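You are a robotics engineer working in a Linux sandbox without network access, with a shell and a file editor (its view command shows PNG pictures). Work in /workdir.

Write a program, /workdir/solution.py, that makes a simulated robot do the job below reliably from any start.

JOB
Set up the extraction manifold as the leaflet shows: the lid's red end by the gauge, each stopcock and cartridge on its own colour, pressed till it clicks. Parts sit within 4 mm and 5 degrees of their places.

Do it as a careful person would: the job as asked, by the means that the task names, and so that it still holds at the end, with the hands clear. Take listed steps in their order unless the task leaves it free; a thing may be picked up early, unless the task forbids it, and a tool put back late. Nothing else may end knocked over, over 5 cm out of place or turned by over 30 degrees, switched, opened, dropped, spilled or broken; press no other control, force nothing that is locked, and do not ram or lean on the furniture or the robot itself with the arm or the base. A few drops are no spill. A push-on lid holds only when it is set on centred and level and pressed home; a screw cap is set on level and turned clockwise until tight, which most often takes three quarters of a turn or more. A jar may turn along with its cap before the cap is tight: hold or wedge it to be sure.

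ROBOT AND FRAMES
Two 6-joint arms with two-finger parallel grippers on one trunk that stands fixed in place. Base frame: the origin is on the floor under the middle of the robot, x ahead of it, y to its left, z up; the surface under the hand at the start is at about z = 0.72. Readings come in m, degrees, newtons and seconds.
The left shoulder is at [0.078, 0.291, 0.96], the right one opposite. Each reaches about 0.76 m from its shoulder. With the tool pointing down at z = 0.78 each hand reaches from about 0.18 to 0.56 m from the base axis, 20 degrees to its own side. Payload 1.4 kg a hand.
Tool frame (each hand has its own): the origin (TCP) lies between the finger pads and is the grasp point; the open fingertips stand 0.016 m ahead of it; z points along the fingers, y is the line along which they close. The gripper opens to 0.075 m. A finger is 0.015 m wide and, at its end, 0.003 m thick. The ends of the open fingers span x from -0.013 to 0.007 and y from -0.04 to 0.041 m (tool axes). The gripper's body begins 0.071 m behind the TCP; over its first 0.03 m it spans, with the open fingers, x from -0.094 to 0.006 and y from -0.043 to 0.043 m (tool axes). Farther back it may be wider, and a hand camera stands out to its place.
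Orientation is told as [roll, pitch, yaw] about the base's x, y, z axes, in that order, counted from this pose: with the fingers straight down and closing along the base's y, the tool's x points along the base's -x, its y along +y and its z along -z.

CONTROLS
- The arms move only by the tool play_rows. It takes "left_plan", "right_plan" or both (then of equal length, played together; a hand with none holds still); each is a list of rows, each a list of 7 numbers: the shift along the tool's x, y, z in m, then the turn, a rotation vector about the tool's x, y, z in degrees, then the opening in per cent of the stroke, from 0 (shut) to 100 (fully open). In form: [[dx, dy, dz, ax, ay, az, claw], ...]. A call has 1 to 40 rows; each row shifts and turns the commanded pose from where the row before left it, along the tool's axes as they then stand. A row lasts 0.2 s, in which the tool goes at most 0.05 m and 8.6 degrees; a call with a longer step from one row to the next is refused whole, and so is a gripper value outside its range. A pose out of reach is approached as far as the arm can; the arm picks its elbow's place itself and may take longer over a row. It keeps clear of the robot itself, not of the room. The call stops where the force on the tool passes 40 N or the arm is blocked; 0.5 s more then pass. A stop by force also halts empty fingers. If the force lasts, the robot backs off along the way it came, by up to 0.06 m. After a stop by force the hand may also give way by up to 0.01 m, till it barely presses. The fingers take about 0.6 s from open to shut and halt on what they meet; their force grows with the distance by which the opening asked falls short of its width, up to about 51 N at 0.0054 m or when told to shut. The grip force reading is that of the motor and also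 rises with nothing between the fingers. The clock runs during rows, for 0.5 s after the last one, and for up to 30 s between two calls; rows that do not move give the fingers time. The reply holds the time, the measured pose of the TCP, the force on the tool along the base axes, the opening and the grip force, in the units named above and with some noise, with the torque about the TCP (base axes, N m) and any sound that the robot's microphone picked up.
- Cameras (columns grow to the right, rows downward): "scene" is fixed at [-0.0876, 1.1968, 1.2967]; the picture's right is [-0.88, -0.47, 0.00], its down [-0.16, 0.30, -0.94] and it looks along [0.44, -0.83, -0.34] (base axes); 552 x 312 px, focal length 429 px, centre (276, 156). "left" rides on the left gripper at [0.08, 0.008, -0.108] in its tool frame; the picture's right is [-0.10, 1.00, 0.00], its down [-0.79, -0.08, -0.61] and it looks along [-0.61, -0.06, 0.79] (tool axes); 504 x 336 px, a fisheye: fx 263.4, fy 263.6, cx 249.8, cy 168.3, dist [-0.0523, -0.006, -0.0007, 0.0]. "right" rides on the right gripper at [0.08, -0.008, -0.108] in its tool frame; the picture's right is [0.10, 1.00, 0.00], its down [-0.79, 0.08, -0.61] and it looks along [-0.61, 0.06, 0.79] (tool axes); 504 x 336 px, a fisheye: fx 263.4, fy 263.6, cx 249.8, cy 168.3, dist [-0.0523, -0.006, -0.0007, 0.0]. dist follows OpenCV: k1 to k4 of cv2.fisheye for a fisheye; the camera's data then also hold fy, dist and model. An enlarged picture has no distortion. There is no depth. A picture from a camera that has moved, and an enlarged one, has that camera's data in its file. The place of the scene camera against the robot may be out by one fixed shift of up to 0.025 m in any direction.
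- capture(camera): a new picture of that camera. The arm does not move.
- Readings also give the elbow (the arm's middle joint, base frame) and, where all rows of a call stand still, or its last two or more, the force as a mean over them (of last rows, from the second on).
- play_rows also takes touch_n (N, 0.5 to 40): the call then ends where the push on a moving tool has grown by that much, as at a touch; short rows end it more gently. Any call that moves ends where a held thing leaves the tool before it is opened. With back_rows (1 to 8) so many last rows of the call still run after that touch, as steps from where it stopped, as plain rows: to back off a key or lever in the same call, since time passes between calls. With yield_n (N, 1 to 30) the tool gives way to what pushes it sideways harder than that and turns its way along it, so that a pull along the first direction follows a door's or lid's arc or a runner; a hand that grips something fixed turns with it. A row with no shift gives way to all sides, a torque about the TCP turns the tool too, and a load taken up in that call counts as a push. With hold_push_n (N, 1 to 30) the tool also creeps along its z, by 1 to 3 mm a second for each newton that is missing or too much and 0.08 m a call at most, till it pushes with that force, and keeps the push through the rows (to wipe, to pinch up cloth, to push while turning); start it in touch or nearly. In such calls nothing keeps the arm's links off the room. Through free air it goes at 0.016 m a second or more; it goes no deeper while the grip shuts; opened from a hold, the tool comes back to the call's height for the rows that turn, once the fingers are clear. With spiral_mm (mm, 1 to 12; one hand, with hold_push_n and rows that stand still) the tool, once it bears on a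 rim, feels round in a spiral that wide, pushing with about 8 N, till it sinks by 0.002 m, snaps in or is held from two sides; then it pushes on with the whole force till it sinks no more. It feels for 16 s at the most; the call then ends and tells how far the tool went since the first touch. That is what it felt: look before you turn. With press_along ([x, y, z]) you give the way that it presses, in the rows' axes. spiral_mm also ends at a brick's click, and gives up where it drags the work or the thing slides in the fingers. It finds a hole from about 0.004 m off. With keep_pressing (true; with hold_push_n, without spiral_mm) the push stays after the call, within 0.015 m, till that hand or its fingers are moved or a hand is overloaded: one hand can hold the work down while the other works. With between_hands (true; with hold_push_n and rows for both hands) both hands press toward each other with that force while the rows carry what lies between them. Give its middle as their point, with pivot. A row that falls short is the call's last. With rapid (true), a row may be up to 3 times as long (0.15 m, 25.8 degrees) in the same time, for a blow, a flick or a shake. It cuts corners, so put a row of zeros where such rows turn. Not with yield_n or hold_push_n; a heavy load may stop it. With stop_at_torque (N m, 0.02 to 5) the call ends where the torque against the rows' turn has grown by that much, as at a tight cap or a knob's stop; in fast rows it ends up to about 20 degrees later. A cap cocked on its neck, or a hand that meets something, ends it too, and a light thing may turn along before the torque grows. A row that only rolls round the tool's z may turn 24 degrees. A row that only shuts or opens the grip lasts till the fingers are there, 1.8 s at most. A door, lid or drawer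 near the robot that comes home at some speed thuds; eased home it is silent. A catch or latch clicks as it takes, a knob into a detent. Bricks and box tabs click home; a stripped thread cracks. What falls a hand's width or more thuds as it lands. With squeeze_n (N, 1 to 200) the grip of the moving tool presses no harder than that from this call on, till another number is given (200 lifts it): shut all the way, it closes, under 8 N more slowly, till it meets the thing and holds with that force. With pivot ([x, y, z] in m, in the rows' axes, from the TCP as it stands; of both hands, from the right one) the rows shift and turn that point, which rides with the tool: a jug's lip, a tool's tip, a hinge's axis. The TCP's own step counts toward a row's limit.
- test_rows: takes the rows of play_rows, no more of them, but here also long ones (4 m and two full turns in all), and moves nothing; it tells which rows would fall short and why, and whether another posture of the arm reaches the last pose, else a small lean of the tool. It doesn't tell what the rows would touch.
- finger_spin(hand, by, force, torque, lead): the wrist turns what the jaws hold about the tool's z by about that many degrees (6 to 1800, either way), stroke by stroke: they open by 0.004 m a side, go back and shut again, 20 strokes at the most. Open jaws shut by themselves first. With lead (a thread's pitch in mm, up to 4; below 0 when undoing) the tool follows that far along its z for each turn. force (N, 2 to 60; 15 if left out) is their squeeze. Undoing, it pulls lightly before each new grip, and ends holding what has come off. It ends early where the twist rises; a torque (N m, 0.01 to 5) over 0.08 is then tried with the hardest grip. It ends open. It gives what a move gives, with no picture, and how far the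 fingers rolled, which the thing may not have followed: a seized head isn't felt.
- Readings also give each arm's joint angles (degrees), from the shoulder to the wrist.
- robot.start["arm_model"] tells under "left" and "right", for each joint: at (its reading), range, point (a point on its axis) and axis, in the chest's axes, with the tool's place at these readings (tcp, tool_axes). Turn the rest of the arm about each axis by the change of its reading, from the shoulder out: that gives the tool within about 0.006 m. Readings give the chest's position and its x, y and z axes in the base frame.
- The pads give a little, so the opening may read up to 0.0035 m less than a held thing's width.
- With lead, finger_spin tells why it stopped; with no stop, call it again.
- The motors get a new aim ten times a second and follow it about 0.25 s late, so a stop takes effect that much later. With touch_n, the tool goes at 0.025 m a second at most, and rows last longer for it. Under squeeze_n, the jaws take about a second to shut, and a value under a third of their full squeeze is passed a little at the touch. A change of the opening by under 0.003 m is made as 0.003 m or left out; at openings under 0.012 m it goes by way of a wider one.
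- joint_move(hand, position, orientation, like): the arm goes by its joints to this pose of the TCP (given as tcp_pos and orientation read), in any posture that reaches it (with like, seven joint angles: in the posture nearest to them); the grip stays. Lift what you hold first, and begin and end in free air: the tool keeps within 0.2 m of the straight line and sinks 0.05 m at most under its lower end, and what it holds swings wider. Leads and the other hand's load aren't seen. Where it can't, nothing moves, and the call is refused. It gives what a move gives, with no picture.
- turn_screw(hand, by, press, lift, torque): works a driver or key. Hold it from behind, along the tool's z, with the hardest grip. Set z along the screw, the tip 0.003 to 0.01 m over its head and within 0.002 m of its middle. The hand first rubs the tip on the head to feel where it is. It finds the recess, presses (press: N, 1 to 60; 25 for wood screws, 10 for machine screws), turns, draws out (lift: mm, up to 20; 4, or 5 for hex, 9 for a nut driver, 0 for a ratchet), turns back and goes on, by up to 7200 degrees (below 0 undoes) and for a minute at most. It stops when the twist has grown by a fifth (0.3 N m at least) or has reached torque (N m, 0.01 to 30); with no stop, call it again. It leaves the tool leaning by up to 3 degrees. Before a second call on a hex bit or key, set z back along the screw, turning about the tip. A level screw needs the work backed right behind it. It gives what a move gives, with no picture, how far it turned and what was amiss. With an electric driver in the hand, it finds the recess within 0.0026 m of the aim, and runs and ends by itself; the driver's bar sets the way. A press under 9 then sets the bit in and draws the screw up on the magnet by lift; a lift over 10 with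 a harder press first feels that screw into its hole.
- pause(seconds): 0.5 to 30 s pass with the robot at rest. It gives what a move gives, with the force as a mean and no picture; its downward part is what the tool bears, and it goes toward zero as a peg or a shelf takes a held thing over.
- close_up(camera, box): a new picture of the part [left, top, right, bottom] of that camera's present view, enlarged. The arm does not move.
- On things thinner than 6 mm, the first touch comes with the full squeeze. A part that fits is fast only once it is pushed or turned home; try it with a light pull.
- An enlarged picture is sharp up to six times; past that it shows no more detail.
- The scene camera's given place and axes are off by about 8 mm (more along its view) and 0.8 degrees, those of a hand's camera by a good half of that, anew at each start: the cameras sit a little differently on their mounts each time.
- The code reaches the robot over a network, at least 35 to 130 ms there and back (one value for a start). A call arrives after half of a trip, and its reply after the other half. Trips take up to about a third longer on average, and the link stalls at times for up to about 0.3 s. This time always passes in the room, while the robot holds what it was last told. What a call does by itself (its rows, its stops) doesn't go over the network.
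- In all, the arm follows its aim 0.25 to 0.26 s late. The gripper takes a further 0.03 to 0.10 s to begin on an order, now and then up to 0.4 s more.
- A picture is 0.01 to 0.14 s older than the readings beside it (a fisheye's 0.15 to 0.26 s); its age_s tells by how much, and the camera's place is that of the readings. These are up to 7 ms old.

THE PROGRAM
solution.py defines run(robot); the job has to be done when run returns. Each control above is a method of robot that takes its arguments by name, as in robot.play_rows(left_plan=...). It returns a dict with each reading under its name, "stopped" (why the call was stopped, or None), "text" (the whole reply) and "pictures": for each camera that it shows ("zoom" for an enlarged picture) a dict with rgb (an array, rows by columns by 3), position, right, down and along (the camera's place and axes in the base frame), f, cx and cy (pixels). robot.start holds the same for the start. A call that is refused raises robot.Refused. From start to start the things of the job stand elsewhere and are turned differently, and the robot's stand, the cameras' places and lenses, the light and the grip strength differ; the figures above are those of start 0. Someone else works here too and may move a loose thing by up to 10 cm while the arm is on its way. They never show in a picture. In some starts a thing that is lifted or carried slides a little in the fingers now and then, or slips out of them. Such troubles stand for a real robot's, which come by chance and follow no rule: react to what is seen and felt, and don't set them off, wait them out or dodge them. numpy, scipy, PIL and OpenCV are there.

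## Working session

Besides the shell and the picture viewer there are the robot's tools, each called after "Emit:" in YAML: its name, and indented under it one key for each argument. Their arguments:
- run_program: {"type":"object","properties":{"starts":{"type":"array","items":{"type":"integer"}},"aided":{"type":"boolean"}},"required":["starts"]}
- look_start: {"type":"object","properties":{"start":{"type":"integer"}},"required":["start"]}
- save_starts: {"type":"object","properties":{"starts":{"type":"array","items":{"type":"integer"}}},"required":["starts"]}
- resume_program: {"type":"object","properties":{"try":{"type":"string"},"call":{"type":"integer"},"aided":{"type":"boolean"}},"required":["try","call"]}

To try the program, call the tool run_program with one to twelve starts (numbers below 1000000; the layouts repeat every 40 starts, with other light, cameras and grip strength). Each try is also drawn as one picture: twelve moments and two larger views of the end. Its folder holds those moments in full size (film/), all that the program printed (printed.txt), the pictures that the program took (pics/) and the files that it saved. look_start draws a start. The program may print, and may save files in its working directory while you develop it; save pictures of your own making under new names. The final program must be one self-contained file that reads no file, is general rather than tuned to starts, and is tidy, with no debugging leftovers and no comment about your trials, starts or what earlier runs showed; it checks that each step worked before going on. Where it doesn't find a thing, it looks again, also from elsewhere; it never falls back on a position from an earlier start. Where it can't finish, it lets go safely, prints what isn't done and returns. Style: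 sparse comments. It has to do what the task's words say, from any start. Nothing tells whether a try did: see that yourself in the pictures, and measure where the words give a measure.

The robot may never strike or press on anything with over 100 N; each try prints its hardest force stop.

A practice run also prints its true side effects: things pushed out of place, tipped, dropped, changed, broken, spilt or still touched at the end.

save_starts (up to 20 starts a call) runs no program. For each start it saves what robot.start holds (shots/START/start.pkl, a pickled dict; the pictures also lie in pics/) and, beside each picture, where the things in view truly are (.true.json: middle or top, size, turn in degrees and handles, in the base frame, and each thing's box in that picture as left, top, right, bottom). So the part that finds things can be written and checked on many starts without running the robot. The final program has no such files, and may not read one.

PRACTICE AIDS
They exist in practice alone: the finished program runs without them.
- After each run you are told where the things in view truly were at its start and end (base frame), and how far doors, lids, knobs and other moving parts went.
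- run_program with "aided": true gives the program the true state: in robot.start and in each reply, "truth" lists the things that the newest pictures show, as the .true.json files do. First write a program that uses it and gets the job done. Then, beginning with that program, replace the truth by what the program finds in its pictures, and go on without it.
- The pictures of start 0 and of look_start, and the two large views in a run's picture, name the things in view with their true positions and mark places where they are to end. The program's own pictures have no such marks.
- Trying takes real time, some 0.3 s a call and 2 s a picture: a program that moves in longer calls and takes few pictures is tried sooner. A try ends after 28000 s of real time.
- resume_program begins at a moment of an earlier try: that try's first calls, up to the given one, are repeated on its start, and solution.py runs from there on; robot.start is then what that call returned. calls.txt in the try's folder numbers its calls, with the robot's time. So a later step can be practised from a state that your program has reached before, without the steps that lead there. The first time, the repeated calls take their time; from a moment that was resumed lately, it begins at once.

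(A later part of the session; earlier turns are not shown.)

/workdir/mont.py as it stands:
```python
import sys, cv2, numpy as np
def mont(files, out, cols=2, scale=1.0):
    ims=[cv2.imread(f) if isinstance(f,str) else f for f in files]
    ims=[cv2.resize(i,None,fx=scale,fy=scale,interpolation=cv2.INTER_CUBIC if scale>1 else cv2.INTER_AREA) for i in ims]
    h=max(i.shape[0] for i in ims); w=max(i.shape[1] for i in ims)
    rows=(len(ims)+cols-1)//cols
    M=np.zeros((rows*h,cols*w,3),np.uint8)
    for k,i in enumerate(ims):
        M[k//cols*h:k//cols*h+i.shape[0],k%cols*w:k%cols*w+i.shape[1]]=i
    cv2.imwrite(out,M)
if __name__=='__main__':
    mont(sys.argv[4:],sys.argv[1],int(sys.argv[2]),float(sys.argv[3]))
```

```bash
cd /workdir; cat src/75_hands.py
```

```text
# ---------------------------------------------------------------- picking and putting

HOVER = 0.014
# How far off a thing's lower end may be and still go in.
PLAY = {"vial": 0.0014, "stopcock": 0.001, "cartridge": 0.002}
PECKS = [np.zeros(3)] * 2 + [radius * heading(angle * DEG) for radius, angles in ((1.3, (0, 180, 60, 240, 120, 300)), (2.5, (30, 210, 90, 270)))
                             for angle in angles]
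# The lid may be set on with one long side lower than the other.
ROLLS = pose(turn(0, np.array([0, -4, 4, -8, 8]) * DEG))
# How the carrier is tilted into a corner of the tank: shift, roll and pitch, push.
TILTING = [((-0.008, -0.008, 0), (8, 3), (0, 0, -2)),
           ((0, -0.008, 0), (8, 3), (3.5, 0, -2)),
           ((0, -0.008, -0.005), (8, 0), (2.5, 0, -2)),
           ((0, 0, -0.005), (8, 0), (1.4, 3, -2)),
           ((0, 0, -0.016), (0, 0), (1, 1.4, -4))]


def overtop(thing, tool):
    """How far the thing stands above the fingertips."""
    return max(thing.corners[:, 2].max() - apply(tool, TIP_CORNERS)[:, 2].min(), 0)


def hover_over(arm, thing, tool):
    above, slack = reachable(arm, shifted(tool, (overtop(thing, tool) + np.array([[0.035], [0.025], [0.015], [0.005]])) * EZ))
    return above[np.argmax(np.r_[slack[:-1] > -2 * DEG, True])]


def leave(arm, thing):
    """Takes the open fingers off the thing: straight up, or more along them where the arm doesn't easily reach so high."""
    ways = []
    for share in 0, 0.5, 1, 3, 20:
        poses = shifted(arm.tool, np.arange(0.012, 0.11, 0.003)[:, None] * unit(EZ - share * arm.tool[:3, 2]))
        q, slack = reachable(arm, poses)
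        clear = np.argmax(np.r_[Space([thing.hull]).clearance(*arm_spheres(arm, q[:-1], 0)) > 0.01, True])
        ways.append((min(slack[clear], (q[clear, 2] - 36 * DEG) / 2, 0) - 0.1 * DEG * share, poses[clear]))
    note("leave", *[w[0] / DEG for w in ways])
    arm.glide(max(ways, key=lambda way: way[0])[1], 0.008, False)


class Hands(Eyes):
    def best_gap(self, arm, thing, tool, width):
        """The opening that leaves the fingers most room on both their sides."""
        gaps = opening(thing.kind, width, thing.upright) + np.arange(0, 0.013, 0.002)
        room = self.space(thing).clearance(*arm_spheres(arm, np.tile(arm.ik(tool)[0], (len(gaps), 1)), gaps))
        return gaps[np.minimum(room, (gaps - gaps[0]) / 2 + 0.001).argmax()]

    # -- picking

    def look_at(self, arm, thing, leg, earlier=()):
        """Spots the thing; a round one that turns out to be rolled is still taken from the same side."""
        before, view = thing.pose, self.spot(arm, thing, earlier)
        spin = spin_between(before, thing.pose) if thing.kind in LYING else 0
        leg.grasp = flat(0, 0, 0, -spin) @ leg.grasp
        return view, abs(spin)

    def approach(self, thing, plan):
        """Brings a hand over the thing for the grip that plan() gives, and has it look from there."""
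        def cost():
            grips = Grips(leg.grasp[None], np.array([leg.width]), 0, SPINS[:1])
            return visit_costs(arm, thing.kind, grips, Station(None, thing.pose, thing.depth), self.space(thing), 0, 1).min()

        view = None
        for count in range(4):
            leg, spin = plan(), 0
            arm, goal = leg.arm, thing.pose @ leg.grasp
            note_leg(leg)
            hover, planned = hover_over(arm, thing, goal), cost()
            fresh = view and view.arm is arm and span(arm.q, hover) < 0.08
            if not fresh:
                self.forget_corrections()
            self.travel(arm, hover, self.best_gap(arm, thing, goal, leg.width))
            if not fresh:
                view, spin = self.look_at(arm, thing, leg)
            change = twist_of(thing.pose @ leg.grasp @ inv(goal), goal[:3, 3])
            if norm(change[:3]) < 0.005 and norm(change[3:]) < 8 * DEG and (count or spin < 15 * DEG) and cost() <= planned + 1.5:
                return leg, view
        raise Failed(f"the {thing} keeps moving")

    def pick(self, thing, plan):
        leg, view = self.approach(thing, plan)
        arm, goal = leg.arm, thing.pose @ leg.grasp
        arm.glide(shifted(goal, (overtop(thing, goal) + 0.005) * EZ))
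        self.look_at(arm, thing, leg, [view])
        goal = thing.pose @ leg.grasp
        height = apply(goal, PADS)[2]
        arm.take_aim(shifted(goal, (apply(arm.tool, PADS)[2] - height) * EZ), PADS, 0.0012, 2 * DEG, 3)
        arm.rise(height + 0.003 - apply(arm.tool, PADS)[2], 0.006)
        arm.take_aim(goal, PADS, 0.0015, 2.5 * DEG, 2)
        if thing.upright:
            arm.dip(PADS, height)
            arm.settle(PADS, height)
        else:
            arm.dip(PADS, height - apply(goal, TIP_CORNERS)[:, 2].min() + thing.corners[:, 2].min() - 0.0025)
        if apply(arm.tool, PADS)[2] > height + 0.009:
            for rack in (t for t in self.others(thing) if "rack" in t.kind):
                rack.lost = Space([rack.hull]).clearance(apply(arm.tool, PADS)[None, None], np.zeros(1), 0.06)[0] < 0.05
            raise Failed("the fingers landed on something")
        # The pads square the thing up, but leave it as it lay along them.
        miss = twist_of(inv(arm.tool) @ goal, PADS) * (1, 0, 1, 0, 1, 0)
        arm.width, arm.clicked = leg.width, False
        arm.grip(0, 6)
        note("shut", arm.gap, 1000 * miss[:3], miss[4] / DEG)
        if arm.emptied or arm.gap > leg.width + 0.003:
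            raise Failed(f"the fingers did not close on the {thing}")
        lift, thing.host, thing.depth, thing.fast = thing.depth + 0.02, None, 0.0, False
        arm.hold(thing, arm.tool @ motion(miss, PADS) @ inv(leg.grasp))
        arm.weight = WEIGHT.get(thing.kind, 0.0)
        arm.rise(lift + 0.003 * arm.weight)
        self.check_hold(arm)
        return leg

    # -- putting

    def best_seat(self, arm, stations):
        """The station, turned if it may be, that suits the grip best."""
        thing, space, least, chosen = arm.held, self.space(arm.held), np.inf, None
        for station in sorted(stations, key=lambda s: np.min(s.cost)):
            if np.min(station.cost) < least:
                spins = SPINS if thing.kind in LYING and station.free_turn else SPINS[:1]
                spins = ROLLS if thing.kind == "lid" and station.depth else spins
                grips = Grips(arm.grasp[None], np.array([arm.width]), 0, spins)
                costs = station.cost + visit_costs(arm, thing.kind, grips, station, space, 0.3, 1)[0] + 16 * abs(spins[:, 2, 1])
                if costs.min() < least:
                    least, chosen = costs.min(), replace(station, local=station.local @ spins[costs.argmin()])
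        if not chosen:
            raise Failed(f"the {thing} can't be set down with this grip")
        note("seat", least, chosen.host, yaw_of(chosen.local) / DEG, chosen.drop)
        return chosen

    def post_helper(self, arm, station):
        """The other hand looks at the opening from the side."""
        aside = unit(arm.tool[:3, 1] * (1, 1, 0))
        return self.watch([arm.other], station.mouth + 0.004 * EZ,
                          lambda way: abs(unit(way * (1, 1, 0)) @ aside) - 1.5 * norm(way) - 1.5 * abs(unit(way)[:, 2] - 0.55))

    def put(self, arm, stations):
        thing, helper = arm.held, None
        self.forget_corrections()

        def hover():
            return arm.above(arm.tool_for(station, station.depth), arm.tip, HOVER + 0.002 * arm.weight)

        for _ in range(3):
            station = self.best_seat(arm, stations)
            self.travel(arm, hover())
            if station.depth:
                helper = self.post_helper(arm, station)
                self.sight(arm, helper, thing, station)
            if span(arm.q, hover()) < 0.025:
                break
        if station.depth and thing.kind == "lid":
            self.set_lid_on(arm, station)
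            return
        if station.depth:
            (self.tilt_in if thing.kind == "carrier" else self.enter)(arm, helper, station)
        self.lower(arm, station)
        if station.clicks and not arm.clicked:
            self.click(arm, station)
        self.release(arm, station)
        if station.depth and not thing.fast:
            self.check_seat(arm, helper, thing, station)

    def enter(self, arm, helper, station):
        """Dips the held thing's end into its opening; where it lands on the rim, looks and aims anew."""
        thing, play = arm.held, PLAY[arm.held.kind]
        for count, peck in enumerate(PECKS):
            if count:
                for height in 0.01, 0.014:
                    if (thing.at() - station.mouth)[2] < 0.005:
                        arm.dip(arm.tip, station.mouth[2] + height)
                self.sight(arm, helper, thing, station)
            goal = shifted(arm.tool_for(station, station.depth), play * peck)
            if arm.take_aim(goal, arm.tip, 0.4 * play, 1.3 * DEG) > 2.5 * play:
                self.sight(arm, helper, thing, station)
                arm.take_aim(shifted(arm.tool_for(station, station.depth), play * peck), arm.tip, 0.4 * play, 1.3 * DEG)
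            arm.dip(arm.tip, station.mouth[2] - 0.0045)
            note("dipped", 1000 * (thing.at() - station.mouth))
            deeper = shifted(arm.tool, max(station.mouth[2] - 0.011 - thing.at()[2], -0.008) * EZ)
            arm.press(deeper, -(5 if thing.kind in PARTS else 0.5) * EZ, arm.tip)
            miss = thing.at() - station.mouth
            note("PECK", thing.kind, station.host.kind, count, 1000 * miss)
            if arm.clicked or miss[2] < -0.004 and norm(miss[:2]) < 0.006:
                return
        raise Failed(f"the {thing} did not go in")

    def set_lid_on(self, arm, station):
        lid = arm.held
        arm.take_aim(arm.tool_for(station, station.depth), arm.tip, 0.0008, 0.5 * DEG)
        arm.dip(arm.tip, station.pose[2, 3] - 0.006)
        note("lowered", 1000 * (lid.at() - station.pose[:3, 3]))
        self.release(arm, station)
        self.spot_lid(arm, lid)
        self.ease_home(lid)

    def tilt_in(self, arm, helper, station):
        """Sets one corner of the carrier into the tank, slides it against the walls there and levels it."""
        thing = arm.held

        def tool(corner, shift, tilt):
            frame, level = station.pose[:3, :3], arm.tool_for(station, station.depth)
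            lean = frame @ (-corner[1] * tilt[0], corner[0] * tilt[1], 0) * DEG
            return shifted(turned(level, lean, station.mouth), frame @ (corner * shift))

        def ease(corner):
            slack = reachable(arm, np.array([tool(corner, shift, tilt) for shift, tilt, _ in TILTING]))[1]
            return min(slack.min(), 3 * DEG) + DEG * CHANCE.random()

        for count, corner in enumerate(sorted(np.array(list(product((1, -1), (1, -1), [1]))), key=ease)[:0:-1]):
            if count:
                arm.rise(station.mouth[2] + 0.016 - thing.at()[2], 0.005)
                arm.glide(arm.tool_for(station, station.depth + 0.016), 0.005)
                self.sight(arm, helper, thing, station)
            first = tool(corner, *TILTING[0][:2])
            arm.glide(shifted(first, 0.02 * EZ), 0.005)
            arm.take_aim(first, arm.tip, 0.0015, 0.8 * DEG, 3)
            arm.dip(arm.tip, station.mouth[2] + 0.002)
            for shift, tilt, force in TILTING:
                arm.press(tool(corner, shift, tilt), station.pose[:3, :3] @ (corner * force), arm.tip, 4)
                note("tilting", corner[:2], *twist_of(inv(station.pose) @ shifted(thing.pose, -station.depth * EZ), np.zeros(3)).reshape(2, 3) * [[1000], [1 / DEG]])
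            arm.press(arm.tool_for(station, station.depth - 0.03), -2 * EZ, arm.tip, 4)
            self.check_hold(arm)
            note("sunk", 1000 * (thing.corners[::2, 2] - station.mouth[2]))
            if thing.corners[::2, 2].max() < station.mouth[2] - 0.014:
                return
        raise Failed(f"the {thing} did not go in")

    def lower(self, arm, station):
        """Lowers the held thing till it rests, or to where it is to be let fall."""
        thing = arm.held
        for peck in PECKS[1:8]:
            lean = cross(peck, EZ) * 1.7 * DEG
            goal = turned(arm.tool_for(station, 0), lean, station.pose[:3, 3] + 0.05 * EZ)
            if thing.at()[2] - station.pose[2, 3] > 0.004:
                arm.glide(goal, 0.007, False)
            if station.clicks:
                return
            if not station.drop:
                arm.press(goal, -(3 + arm.weight) * EZ, arm.tip, 2)
            note("lowered", 1000 * (thing.at() - station.pose[:3, 3]))
            if thing.at()[2] - station.pose[2, 3] < (0.01 if station.drop else 0.005) or not station.depth:
                return
            arm.rise(0.009)
        raise Failed(f"the {thing} did not go right down")

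    def click(self, arm, station):
        """Presses ever harder till the thing clicks."""
        with suppress(Failed):
            for force in 8, 14, 18, 23, 28:
                stopped = arm.press(arm.tool_for(station, 0), -force * EZ, arm.tip)
                miss = arm.held.at() - station.pose[:3, 3]
                note("press", force, hardest_push(arm, arm.q), 1000 * miss, stopped)
                if arm.clicked or "force" in (stopped or "") or norm(miss[:2]) > 0.008 or miss[2] < -0.012:
                    break
        if not arm.clicked:
            raise Failed(f"the {arm.held} did not click")

    def release(self, arm, station):
        thing, arm.held, arm.weight = arm.held, None, 0.0
        slip = (thing.kind in SIGNS) * (thing.at() - station.seat[:3, 3]) * (1, 1, 0)
        thing.pose, thing.fast = shifted(station.seat, slip), arm.clicked
        thing.host, thing.depth = station.host, station.depth + station.drop
        if thing.kind in LYING:
            arm.press(arm.tool_for(station, 0), -1.5 * EZ, arm.tip, 2, keen=0)
        elif not station.drop:
            arm.follow([arm.q], False)
        arm.grip(self.best_gap(arm, thing, arm.tool, arm.width), 4)
        leave(arm, thing)
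        thing.fast &= arm.clicked

    def check_seat(self, arm, helper, thing, station):
        place = self.sight(arm, helper, thing, station)
        if place is None:
            thing.host = thing.host if thing.kind in WEIGHT else None
            raise Missing(thing)
        miss = twist_of(inv(thing.pose) @ place, np.zeros(3))
        note("SEATED", thing, 1000 * miss[:3], miss[3:] / DEG)
        if thing.kind not in LYING or not station.holds(replace(thing, pose=place)):
            thing.pose = place

    def lid_miss(self, lid):
        """How the lid is shifted and turned from lying level in the tank."""
        return twist_of(inv(flat(*lid.host.at(LID_SEAT), yaw_of(lid.host.pose))) @ lid.pose, np.zeros(3))

    def seat_lid(self, lid):
        tank = lid.host
        self.relocate(lid, flat(*lid.at()[:2], TABLE + LID_SEAT, yaw_of(lid.pose)))
        level = flat(*lid.at()[:2], TABLE, yaw_of(lid.pose))
        self.relocate(lid, tank.pose @ inv(level) @ lid.pose)
        self.relocate(tank, level)
        lid.fast = True

    def secure_lid(self, lid):
        """Looks whether the lid still lies level in the tank, and pushes it home if it doesn't."""
        self.forget_corrections()
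        for aside in lid.pose[:3, 1], -lid.pose[:3, 1]:
            arm = self.watch(self.arms, lid.centre, lambda way: -6 * norm(way - 0.15 * aside - 0.2 * EZ))
            if arm:
                self.spot_lid(arm, lid)
                off = self.lid_miss(lid)
                note("LEVEL", 1000 * off[:3], off[3:] / DEG)
                if abs(off[3]) < 2.8 * DEG and abs(off[4]) < DEG:
                    self.seat_lid(lid)
                    return
        self.ease_home(lid)

    def ease_home(self, lid):
        """Pushes the lid along and across, toward its low side or the middle, till it lies level and goes no farther."""
        axis, stops = 0, 0
        for count in range(7):
            off = self.lid_miss(lid)
            high_side = off[:2] + (-0.12 * off[4], 0.15 * off[3])
            way = -math.copysign(1, high_side[axis]) * heading(yaw_of(lid.pose) + axis * math.pi / 2)
            stopped = self.nudge_lid(lid, way, abs(off[axis]) + 0.015, 5 + count / 2)
            axis, stops = (1 - axis, stops + 1) if stopped else (axis, 0)
            off = self.lid_miss(lid)
            note("LID", stopped, 1000 * off[:3], off[3:] / DEG)
            if stops >= 2 and norm(off[:3]) < 0.018 and abs(off[3]) < 3.2 * DEG and abs(off[4]) < (0.9 + 0.15 * count) * DEG:
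                self.seat_lid(lid)
                return
        raise Failed("the lid did not drop in")

    def nudge_lid(self, lid, way, length, force):
        """Pushes the lid by its bar; tells whether it came to a stop within this length."""
        spot = lid.centre + 0.094 * lid.pose[:3, 0] * round(-way @ lid.pose[:3, 0]) - 0.004 * way
        chosen = pusher([lid], spot, 0.035 * way, [0.0205], self.arms, self.space(lid))
        if not chosen:
            raise Failed("the lid can't be pushed home")
        arm, start = chosen[0], shifted(chosen[1], -0.003 * way - lid.centre)
        self.forget_corrections()
        self.travel(arm, hover_over(arm, lid, shifted(start, lid.centre)))
        arm.grip(0, 4)
        self.spot_lid(arm, lid)
        start = shifted(start, lid.centre)
        arm.glide(shifted(start, 0.02 * EZ))
        arm.take_aim(start, PADS, 0.0015, 3 * DEG, 2)
        arm.dip(PADS, apply(start, PADS)[2])
        arm.settle(PADS, apply(start, PADS)[2])
        gap = run_up(lid, arm, start, way)
        note("push", arm.side, way @ lid.pose[:3, :3], "tool z", start[:3, 2] @ lid.pose[:3, :3], "x", start[:3, 0] @ lid.pose[:3, :3], "gap", gap, arm.q / DEG)
        gone = arm.urge(way, gap + length, force) - gap
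        self.relocate(lid, shifted(lid.pose, max(gone - 0.005, 0) * way))
        arm.glide(start, 0.005, False)
        arm.rise(0.035)
        self.spot_lid(arm, lid)
        return gone < length

    def best_shove(self, thing):
        """A shove for a thing that can't be gripped; where that won't free it, a little one for what hems it in."""
        plan = plan_shove(thing, self.arms, self.space(thing))
        if not plan or plan.cost > 7 or thing in self.shoved:
            for stack in (self.stack(t) for t in self.hemming(thing, 0.04) if t not in self.shoved):
                aside = plan_clearing(stack, thing, self.arms, self.space(*stack), self.space(thing, *stack))
                if aside:
                    return aside
        if not plan:
            raise Stuck(f"the {thing} can't be reached")
        return plan

    def shove(self, plan):
        thing, arm, start, way = plan.thing, plan.arm, plan.start, plan.way
        before, weight = thing.centre, WEIGHT.get(thing.kind, 0)
        self.forget_corrections()
        if thing.kind == "tank":
            arm.grip(0, 4)
            self.travel(arm, arm.ik(shifted(start, 0.025 * EZ))[0])
        else:
            self.travel(arm, hover_over(arm, max(self.stack(thing), key=lambda t: t.centre[2]), start))
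            self.spot(arm, thing)
            if norm(thing.centre - before) > 0.008:
                return
            start = shifted(start, thing.centre - before)
            arm.grip(0, 4)
            arm.glide(shifted(start, (overtop(thing, start) + 0.005) * EZ))
        self.shoved.append(thing)
        arm.glide(start, 0.005, False)
        arm.press(start, -weight * EZ, PADS)
        gap = run_up(thing, arm, start, way)
        if thing.kind in LYING or weight:
            arm.press(shifted(start, (gap + plan.length) * way), weight * (0.7 * way - EZ), PADS, 12)
        else:
            arm.urge(way, gap + plan.length, 20 if thing.kind == "tank" else 9)
        note("shoved", thing, way, plan.length, gap, 1000 * (arm.tool - start)[:3, 3], plan.cost)
        self.relocate(thing, shifted(thing.pose, max((arm.tool - start)[:3, 3] @ way - gap, 0) * way))
        thing.lost = True
        arm.rise(min(overtop(thing, arm.tool), 0.03) + 0.02)

    def recover(self):
        """After a mishap, empty hands open and all hands back away."""
        for arm in self.arms:
            if arm.held and arm.emptied:
                arm.held.lost, arm.held, arm.weight = True, None, 0.0
            if not arm.held and not arm.claw:
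                arm.grip(max(arm.gap, arm.width) + 0.008, 4)
            self.withdraw(arm)
```

```bash
cd /workdir; R=runs/028_start39; cp v/a.png v/map.png; python3 mont.py v/b.png 4 0.7 $R/f062_search0.jpg $R/f063_spot0.jpg $R/f065_hold0.jpg $R/f066_spot0.jpg $R/f075_sight0.jpg $R/f075_sight1.jpg $R/f132_spot0.jpg $R/f133_search0.jpg $R/f133_search1.jpg $R/f120_sight0.jpg $R/f121_sight0.jpg $R/f121_sight1.jpg; ls $R | grep -v "^f[0-9]\|^cp"; ls shots | tr '\n' ' '
```

```text
calls.txt
film
film.png
fits.pkl
log.txt
moves.pkl
pics
printed.txt
solution.py
0 1 10 11 12 13 14 15 16 17 18 19 2 3 4 40 48 5 6 7 8 9 
```

View /workdir/v/b.png

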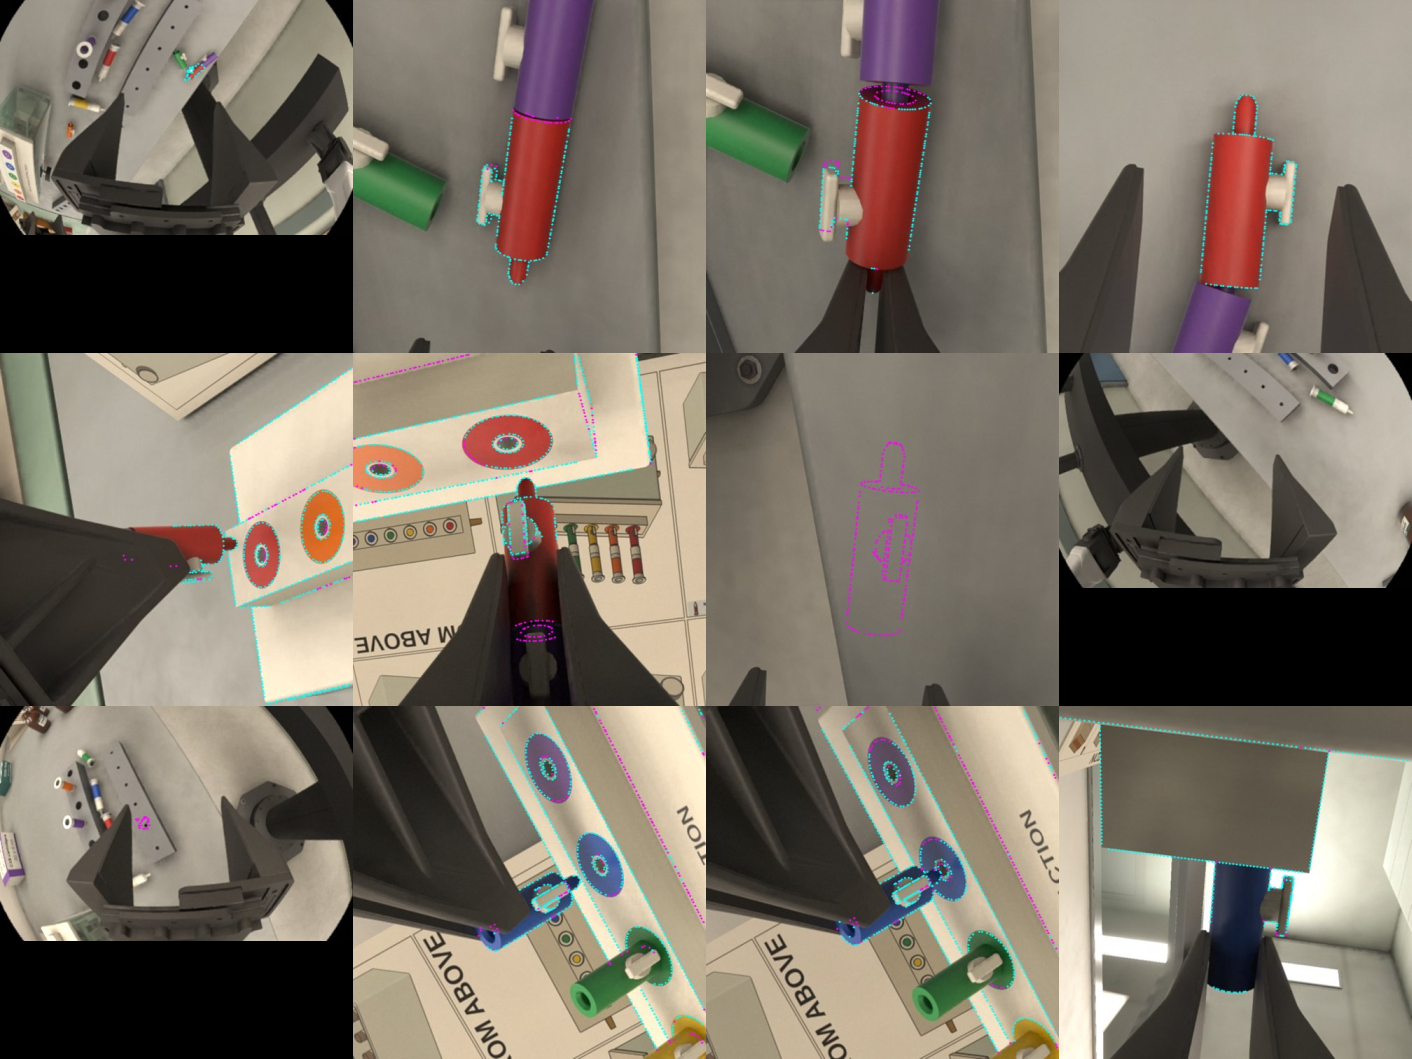

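View /workdir/v/map.png

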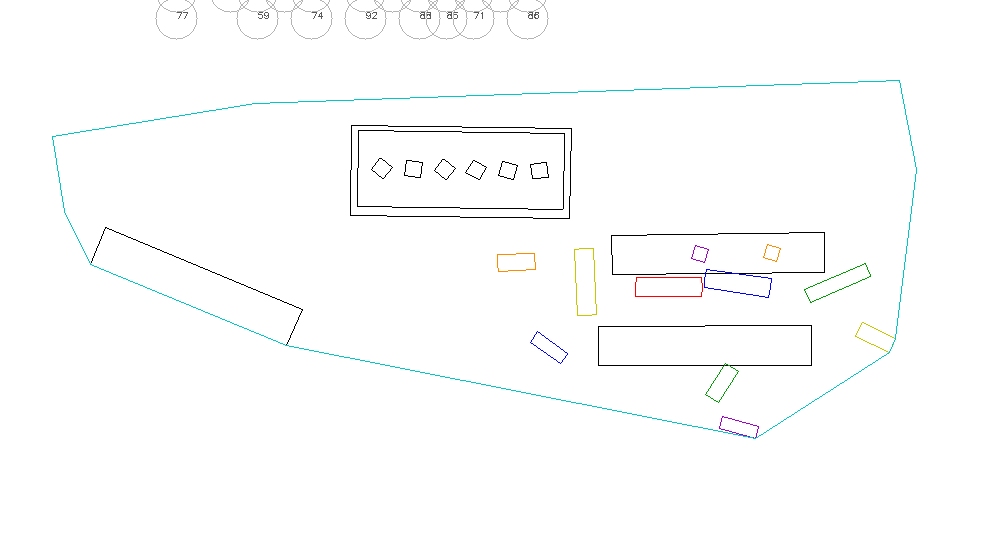

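View /workdir/runs/028_start39/film.png

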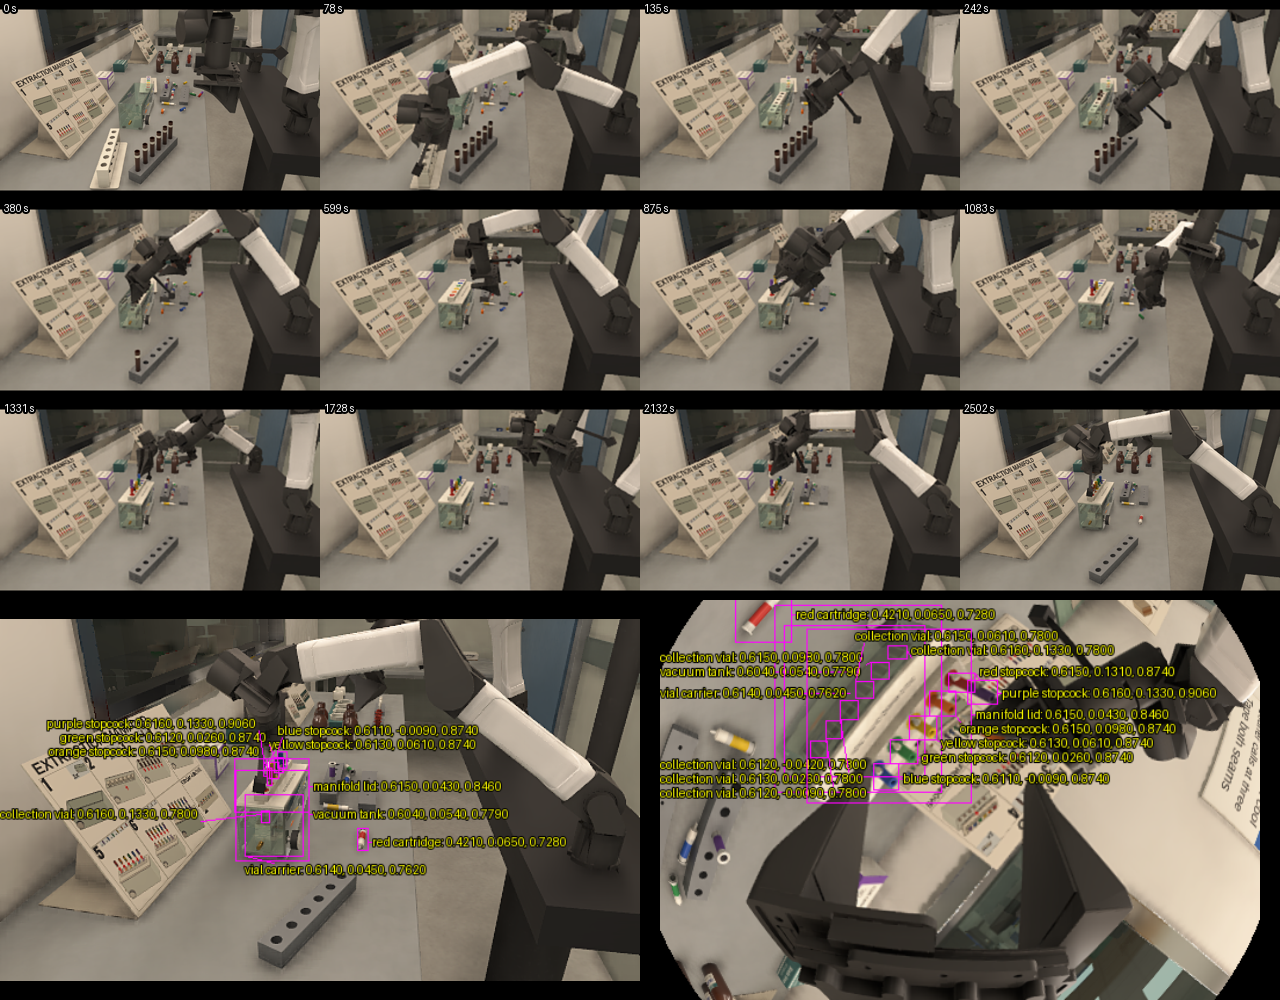

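Emit:
save_starts:
  starts: [39,79]

```text
shots/39: start.pkl, pics/000_scene.true.json, pics/000_right.true.json, pics/000_left.true.json
shots/79: start.pkl, pics/000_scene.true.json, pics/000_right.true.json, pics/000_left.true.json
```

```bash
cd /workdir; cat src/10_base.py src/36_models.py
```

```text
"""Sets up the extraction manifold: carrier, vials, lid, stopcocks, cartridges."""
import math
import os
import re
from contextlib import suppress
from copy import copy
from dataclasses import dataclass, field, replace
from functools import cache, cached_property
from itertools import combinations, product

os.environ.setdefault("OPENBLAS_NUM_THREADS", "1")

import cv2
import numpy as np
from numpy.linalg import inv

cv2.setNumThreads(1)

DEG = math.pi / 180
EX, EY, EZ = np.eye(3)
TABLE = 0.72
SIDES = {"left": 1, "right": -1}


class Failed(Exception):
    """A step did not work out."""


class Stuck(Failed):
    """There is no point in trying the step again just now."""


# ---------------------------------------------------------------- geometry

def norm(v):
    return np.sqrt((np.asarray(v) ** 2).sum(-1))


def unit(v):
    return np.asarray(v) / (norm(v)[..., None] + 1e-12)


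def cross(a, b):
    a, b = np.asarray(a), np.asarray(b)
    return np.stack([a[..., 1] * b[..., 2] - a[..., 2] * b[..., 1],
                     a[..., 2] * b[..., 0] - a[..., 0] * b[..., 2],
                     a[..., 0] * b[..., 1] - a[..., 1] * b[..., 0]], -1)


def skew(v):
    return cross(np.eye(3), np.asarray(v)[..., None, :])


def wrap(angle):
    return (angle + math.pi) % (2 * math.pi) - math.pi


def turn(axis, angle):
    """Rotation about axis 0, 1 or 2; the angle may be an array."""
    i, j = (axis + 1) % 3, (axis + 2) % 3
    R = np.zeros(np.shape(angle) + (3, 3))
    R[..., axis, axis] = 1
    R[..., i, i] = R[..., j, j] = np.cos(angle)
    R[..., j, i] = np.sin(angle)
    R[..., i, j] = -R[..., j, i]
    return R


def rot(vector):
    K, angle = skew(vector), norm(vector)[..., None, None] / math.pi
    return np.eye(3) + np.sinc(angle) * K + np.sinc(angle / 2) ** 2 / 2 * K @ K


def rotvec(R):
    v = np.array([R[2, 1] - R[1, 2], R[0, 2] - R[2, 0], R[1, 0] - R[0, 1]]) / 2
    sine, cosine = norm(v), (np.trace(R) - 1) / 2
    if sine < 1e-4 and cosine < 0:
        return cv2.Rodrigues(np.ascontiguousarray(R))[0].ravel()
    return v * (math.atan2(sine, cosine) / (sine + 1e-15))


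def pose(R=None, p=(0, 0, 0)):
    R, p = np.eye(3) if R is None else R, np.asarray(p, float)
    T = np.zeros(np.broadcast_shapes(R.shape[:-2], p.shape[:-1]) + (4, 4))
    T[..., :3, :3], T[..., :3, 3], T[..., 3, 3] = R, p, 1
    return T


def flat(x, y, z, yaw):
    return pose(turn(2, yaw), (x, y, z))


def apply(T, points):
    return np.asarray(points) @ T[:3, :3].T + T[:3, 3]


def shifted(T, shift):
    return pose(T[..., :3, :3], T[..., :3, 3] + shift)


def turned(T, vector, about):
    R = rot(vector)
    return pose(R @ T[:3, :3], about + R @ (T[:3, 3] - about))


def motion(twist, about):
    """The rigid motion with this shift of a point and this turn round it."""
    R = rot(twist[..., 3:])
    return pose(R, about + twist[..., :3] - R @ about)


def twist_of(change, about):
    return np.r_[apply(change, about) - about, rotvec(change[:3, :3])]


def yaw_of(T):
    return math.atan2(T[1, 0], T[0, 0])


def spin_between(a, b):
    """How far pose b is turned from pose a about its own z."""
    return yaw_of(a[:3, :3].T @ b[:3, :3])


def heading(angle):
    return np.array([math.cos(angle), math.sin(angle), 0.0])


def frame_along(z, x_hint):
    z = unit(z)
    x = unit(x_hint - z * (z @ x_hint))
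    return np.stack([x, cross(z, x), z], 1)


# -------------------------------------------------------------- kinematics

DOWN = np.diag([-1.0, 1.0, -1.0])
WRIST_TO_TCP = np.array([0.044, 0.0, 0.16626])
UPPER_ARM, FOREARM, WRIST_LINK = 0.26412, (-0.0601, 0.24503), 0.07422
LOW = np.array([-148, -88, 2, -88, 2, -118]) * DEG
HIGH = np.array([173, 118, 175, 88, 178, 118]) * DEG
STIFFNESS = np.array([80, 80, 80, 10, 10, 10.0])
# A finger's outline in the tool's x and z, with its thickness there.
FINGER = [(0.0055, 0.016, 0.002), (-0.009, 0.016, 0.002), (0.006, -0.012, 0.0065), (-0.032, -0.012, 0.0065),
          (0.006, -0.052, 0.022), (-0.064, -0.052, 0.022)]
LINK_MASS = np.array([1.4, 1.0, 0.45, 0.4, 0.7])


def shoulder(side):
    return np.array([0.06, 0.3 * SIDES[side], 0.96])


def chain(side, q):
    """Joint origins, joint axes and tool pose; q may be a stack of postures."""
    s, q = SIDES[side], np.asarray(q)
    R1 = turn(2, -s * q[..., 0])
    R2, R3, R4 = (R1 @ turn(1, q[..., 1:k].sum(-1)) for k in (2, 3, 4))
    R6 = R4 @ turn(0, -s * (q[..., 4] - math.pi / 2)) @ turn(2, -s * q[..., 5])
    p1 = shoulder(side) + 0 * R1[..., 0]
    p2 = p1 + 0.0199 * R1[..., 0]
    p3 = p2 + UPPER_ARM * R2[..., 2]
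    p4 = p3 + FOREARM[0] * R3[..., 0] + FOREARM[1] * R3[..., 2]
    p5 = p4 + WRIST_LINK * R4[..., 2]
    origins = np.stack([p1, p2, p3, p4, p5, p5], -2)
    axes = np.stack([-s * R1[..., 2], R1[..., 1], R1[..., 1], R1[..., 1],
                     -s * R4[..., 0], -s * R6[..., 2]], -2)
    return origins, axes, pose(R6, p5 + R6 @ WRIST_TO_TCP)


def fk(side, q):
    return chain(side, q)[2]


def ik(side, T):
    """Joint angles for tool poses, and their slack (rad) to limits and singular postures."""
    s, R = SIDES[side], T[..., :3, :3]
    w = T[..., :3, 3] - R @ WRIST_TO_TCP - shoulder(side)
    azimuth = np.arctan2(w[..., 1], w[..., 0])
    L = turn(2, -azimuth) @ R
    lean = -np.arcsin(np.clip(L[..., 1, 2], -1, 1))
    pitch = np.arctan2(L[..., 0, 2], L[..., 2, 2]) % (2 * math.pi)
    M = turn(0, -lean) @ turn(1, -pitch) @ L
    r = np.hypot(w[..., 0], w[..., 1]) - 0.0199 - WRIST_LINK * np.sin(pitch)
    z = w[..., 2] - WRIST_LINK * np.cos(pitch)
    fore = math.hypot(*FOREARM)
    c = (r * r + z * z - UPPER_ARM ** 2 - fore ** 2) / (2 * UPPER_ARM * fore)
    bend = np.arccos(np.clip(c, -1, math.cos(9 * DEG)))
    q2 = np.arctan2(r, z) - np.arctan2(fore * np.sin(bend), UPPER_ARM + fore * np.cos(bend))
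    q3 = bend + math.atan2(-FOREARM[0], FOREARM[1])
    q = np.stack([-s * azimuth, q2, q3, pitch - q2 - q3, math.pi / 2 - s * lean,
                  -s * np.arctan2(M[..., 1, 0], M[..., 0, 0])], -1)
    slack = np.minimum(np.minimum(q - LOW, HIGH - q).min(-1), 72 * DEG - abs(lean))
    return q, np.minimum(slack, (np.arccos(np.clip(c, -1, 1)) - 12 * DEG) / 2 - np.maximum(c - 1, 0))


def jacobian(side, q, point=(0, 0, 0)):
    """Rows: velocity of a point given in the tool frame, then angular velocity."""
    origins, axes, T = chain(side, q)
    point = T[..., :3, 3] + T[..., :3, :3] @ point
    return np.swapaxes(np.concatenate([cross(axes, point[..., None, :] - origins), axes], -1), -1, -2)


def gravity_torque(side, q):
    origins, axes, T = chain(side, q)
    wrist, ahead = origins[..., 4, :], T[..., :3, 2]
    centres = np.stack([(origins[..., k, :] + origins[..., k + 1, :]) / 2 for k in (1, 2, 3)]
                       + [wrist + 0.02 * ahead, wrist + 0.075 * ahead + 0.005 * T[..., :3, 0]], -2)
    borne = LINK_MASS * (np.arange(1, 6) >= np.arange(6)[:, None])
    lever = borne @ centres - borne.sum(1)[:, None] * origins
    return (cross(lever, -9.81 * EZ) * axes).sum(-1)


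def row(pitch):
    return (np.arange(6) - 2.5) * pitch


def rack(height, hole):
    return Shape(box(GREY, 236, 44, 0, height), *(disc(DARK, hole, height, x) for x in row(40)))


def luer(paint):
    return tube(paint, 1.3, 0, 1.9, 2.35), tube(paint, 2.35, 1.9, 9)


# A part's z runs up from its tip. The gauge is at the tank's -x end, and so is the lid's red spot.
GAUGE = np.array([-97, -65, 39.5])
FITTINGS = stub(DARK, 18.8, 14, 1, GAUGE), stub(BRASS, 4.5, 20, 0, (-132, 0, 49))
SHAPES = {
    "tank": Shape(box(GLASS, 242.5, 99.5, 3, 115.5), *FITTINGS, stub(WHITE, 17.4, 0.4, 1, GAUGE - 7.2 * EY),
                  *(tube(DARK, 7.8, 0, 3, x=x, y=y) for x in (-104.5, 104.5) for y in (-35, 35))),
    "carrier": Shape(box(WHITE, 228, 84, 0, 4), box(WHITE, 220, 32, 4, 12.5), box(WHITE, 220, 32, 55, 67),
                     *(box(WHITE, 7, 32, 12.5, 55, x) for x in (-106.5, 106.5)),
                     *(disc(UNKNOWN, 8.45, z, x) for x in row(35) for z in (12.5, 67))),
    "lid": Shape(box(WHITE, 232, 88, 0, 8.8), box(WHITE, 243.5, 99.6, 8.8, 15), box(WHITE, 216, 28, 15, 32),
                 *(disc(paint, radius, 32, x, layer) for colour, x in enumerate(row(35))
                   for paint, radius, layer in ((colour, 11, 1), (WHITE, 3.9, 2), (DARK, 2.3, 3)))),
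    "vial rack": rack(32, 8.8), "stopcock rack": rack(18, 2.7), "cartridge rack": rack(32, 7.7),
    "vial": Shape(tube(GLOSS, 7.8, 0, 74), tube(WHITE, 7.8, 74, 82), tube(AMBER, 7.8, 82, 92),
                  disc(UNKNOWN, 7.82, 92), disc(DARK, 6.7, 92, layer=2)),
    "stopcock": Shape(*luer(OWN), tube(OWN, 6.47, 9, 41), disc(OWN, 3.7, 41),
                      stub(PALE, 4, 5.5, 1, (0, -6.75, 20)), box(PALE, 3.3, 2.4, 13.2, 26.7, y=-10.7)),
    "cartridge": Shape(*luer(WHITE), tube(WHITE, 4, 9, 12, 7.5), tube(WHITE, 7.5, 12, 35), tube(OWN, 7.5, 35, 63),
                       tube(WHITE, 7.5, 63, 71), tube(WHITE, 10.5, 71, 73), disc(UNKNOWN, 5.9, 73)),
}
HULLS = {kind: shape.solids[~shape.solids.mark] for kind, shape in SHAPES.items()} | {
    "tank": Solids.join([*FITTINGS, *(box(GLASS, 244, 5, 0, 118, y=y) for y in (-47.5, 47.5)),
                         *(box(GLASS, 5, 100, 0, 118, x) for x in (-119.5, 119.5))]),
    "vial": tube(AMBER, 8, 0, 92),
    "stopcock": Solids.join([tube(OWN, 2.4, 0, 9), tube(OWN, 6.5, 9, 41), box(WHITE, 4, 6, 13, 27, y=-9)]),
    "cartridge": Solids.join([tube(WHITE, 2.4, 0, 9), tube(WHITE, 7.5, 10, 71), tube(WHITE, 10.5, 71, 73)]),
}
EXTENT = {kind: np.array(size) / 1000 for kind, size in {
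    "tank": (244, 100, 118), "carrier": (228, 84, 67), "lid": (244, 100, 32),
    "vial rack": (236, 44, 32), "stopcock rack": (236, 44, 18), "cartridge rack": (236, 44, 32),
    "vial": (16, 16, 92), "stopcock": (13, 13, 41), "cartridge": (15, 15, 73)}.items()}
WEIGHT = {"carrier": 2.8, "lid": 4.2}
LID_SEAT = 0.109
# The height of a part's tip in its rack.
SEAT = {"vial": 0.007, "stopcock": 0.009, "cartridge": 0.007}
SUNK = {kind: EXTENT[kind + " rack"][2] - seat for kind, seat in SEAT.items()}
# Of a part on its side: the middle of its colour, that point's height, and the slope of its axis.
LYING = {"vial": (0.04, 0.008, 0), "stopcock": (0.025, 0.0065, 0), "cartridge": (0.049, 0.0094, 2.9 * DEG)}
```

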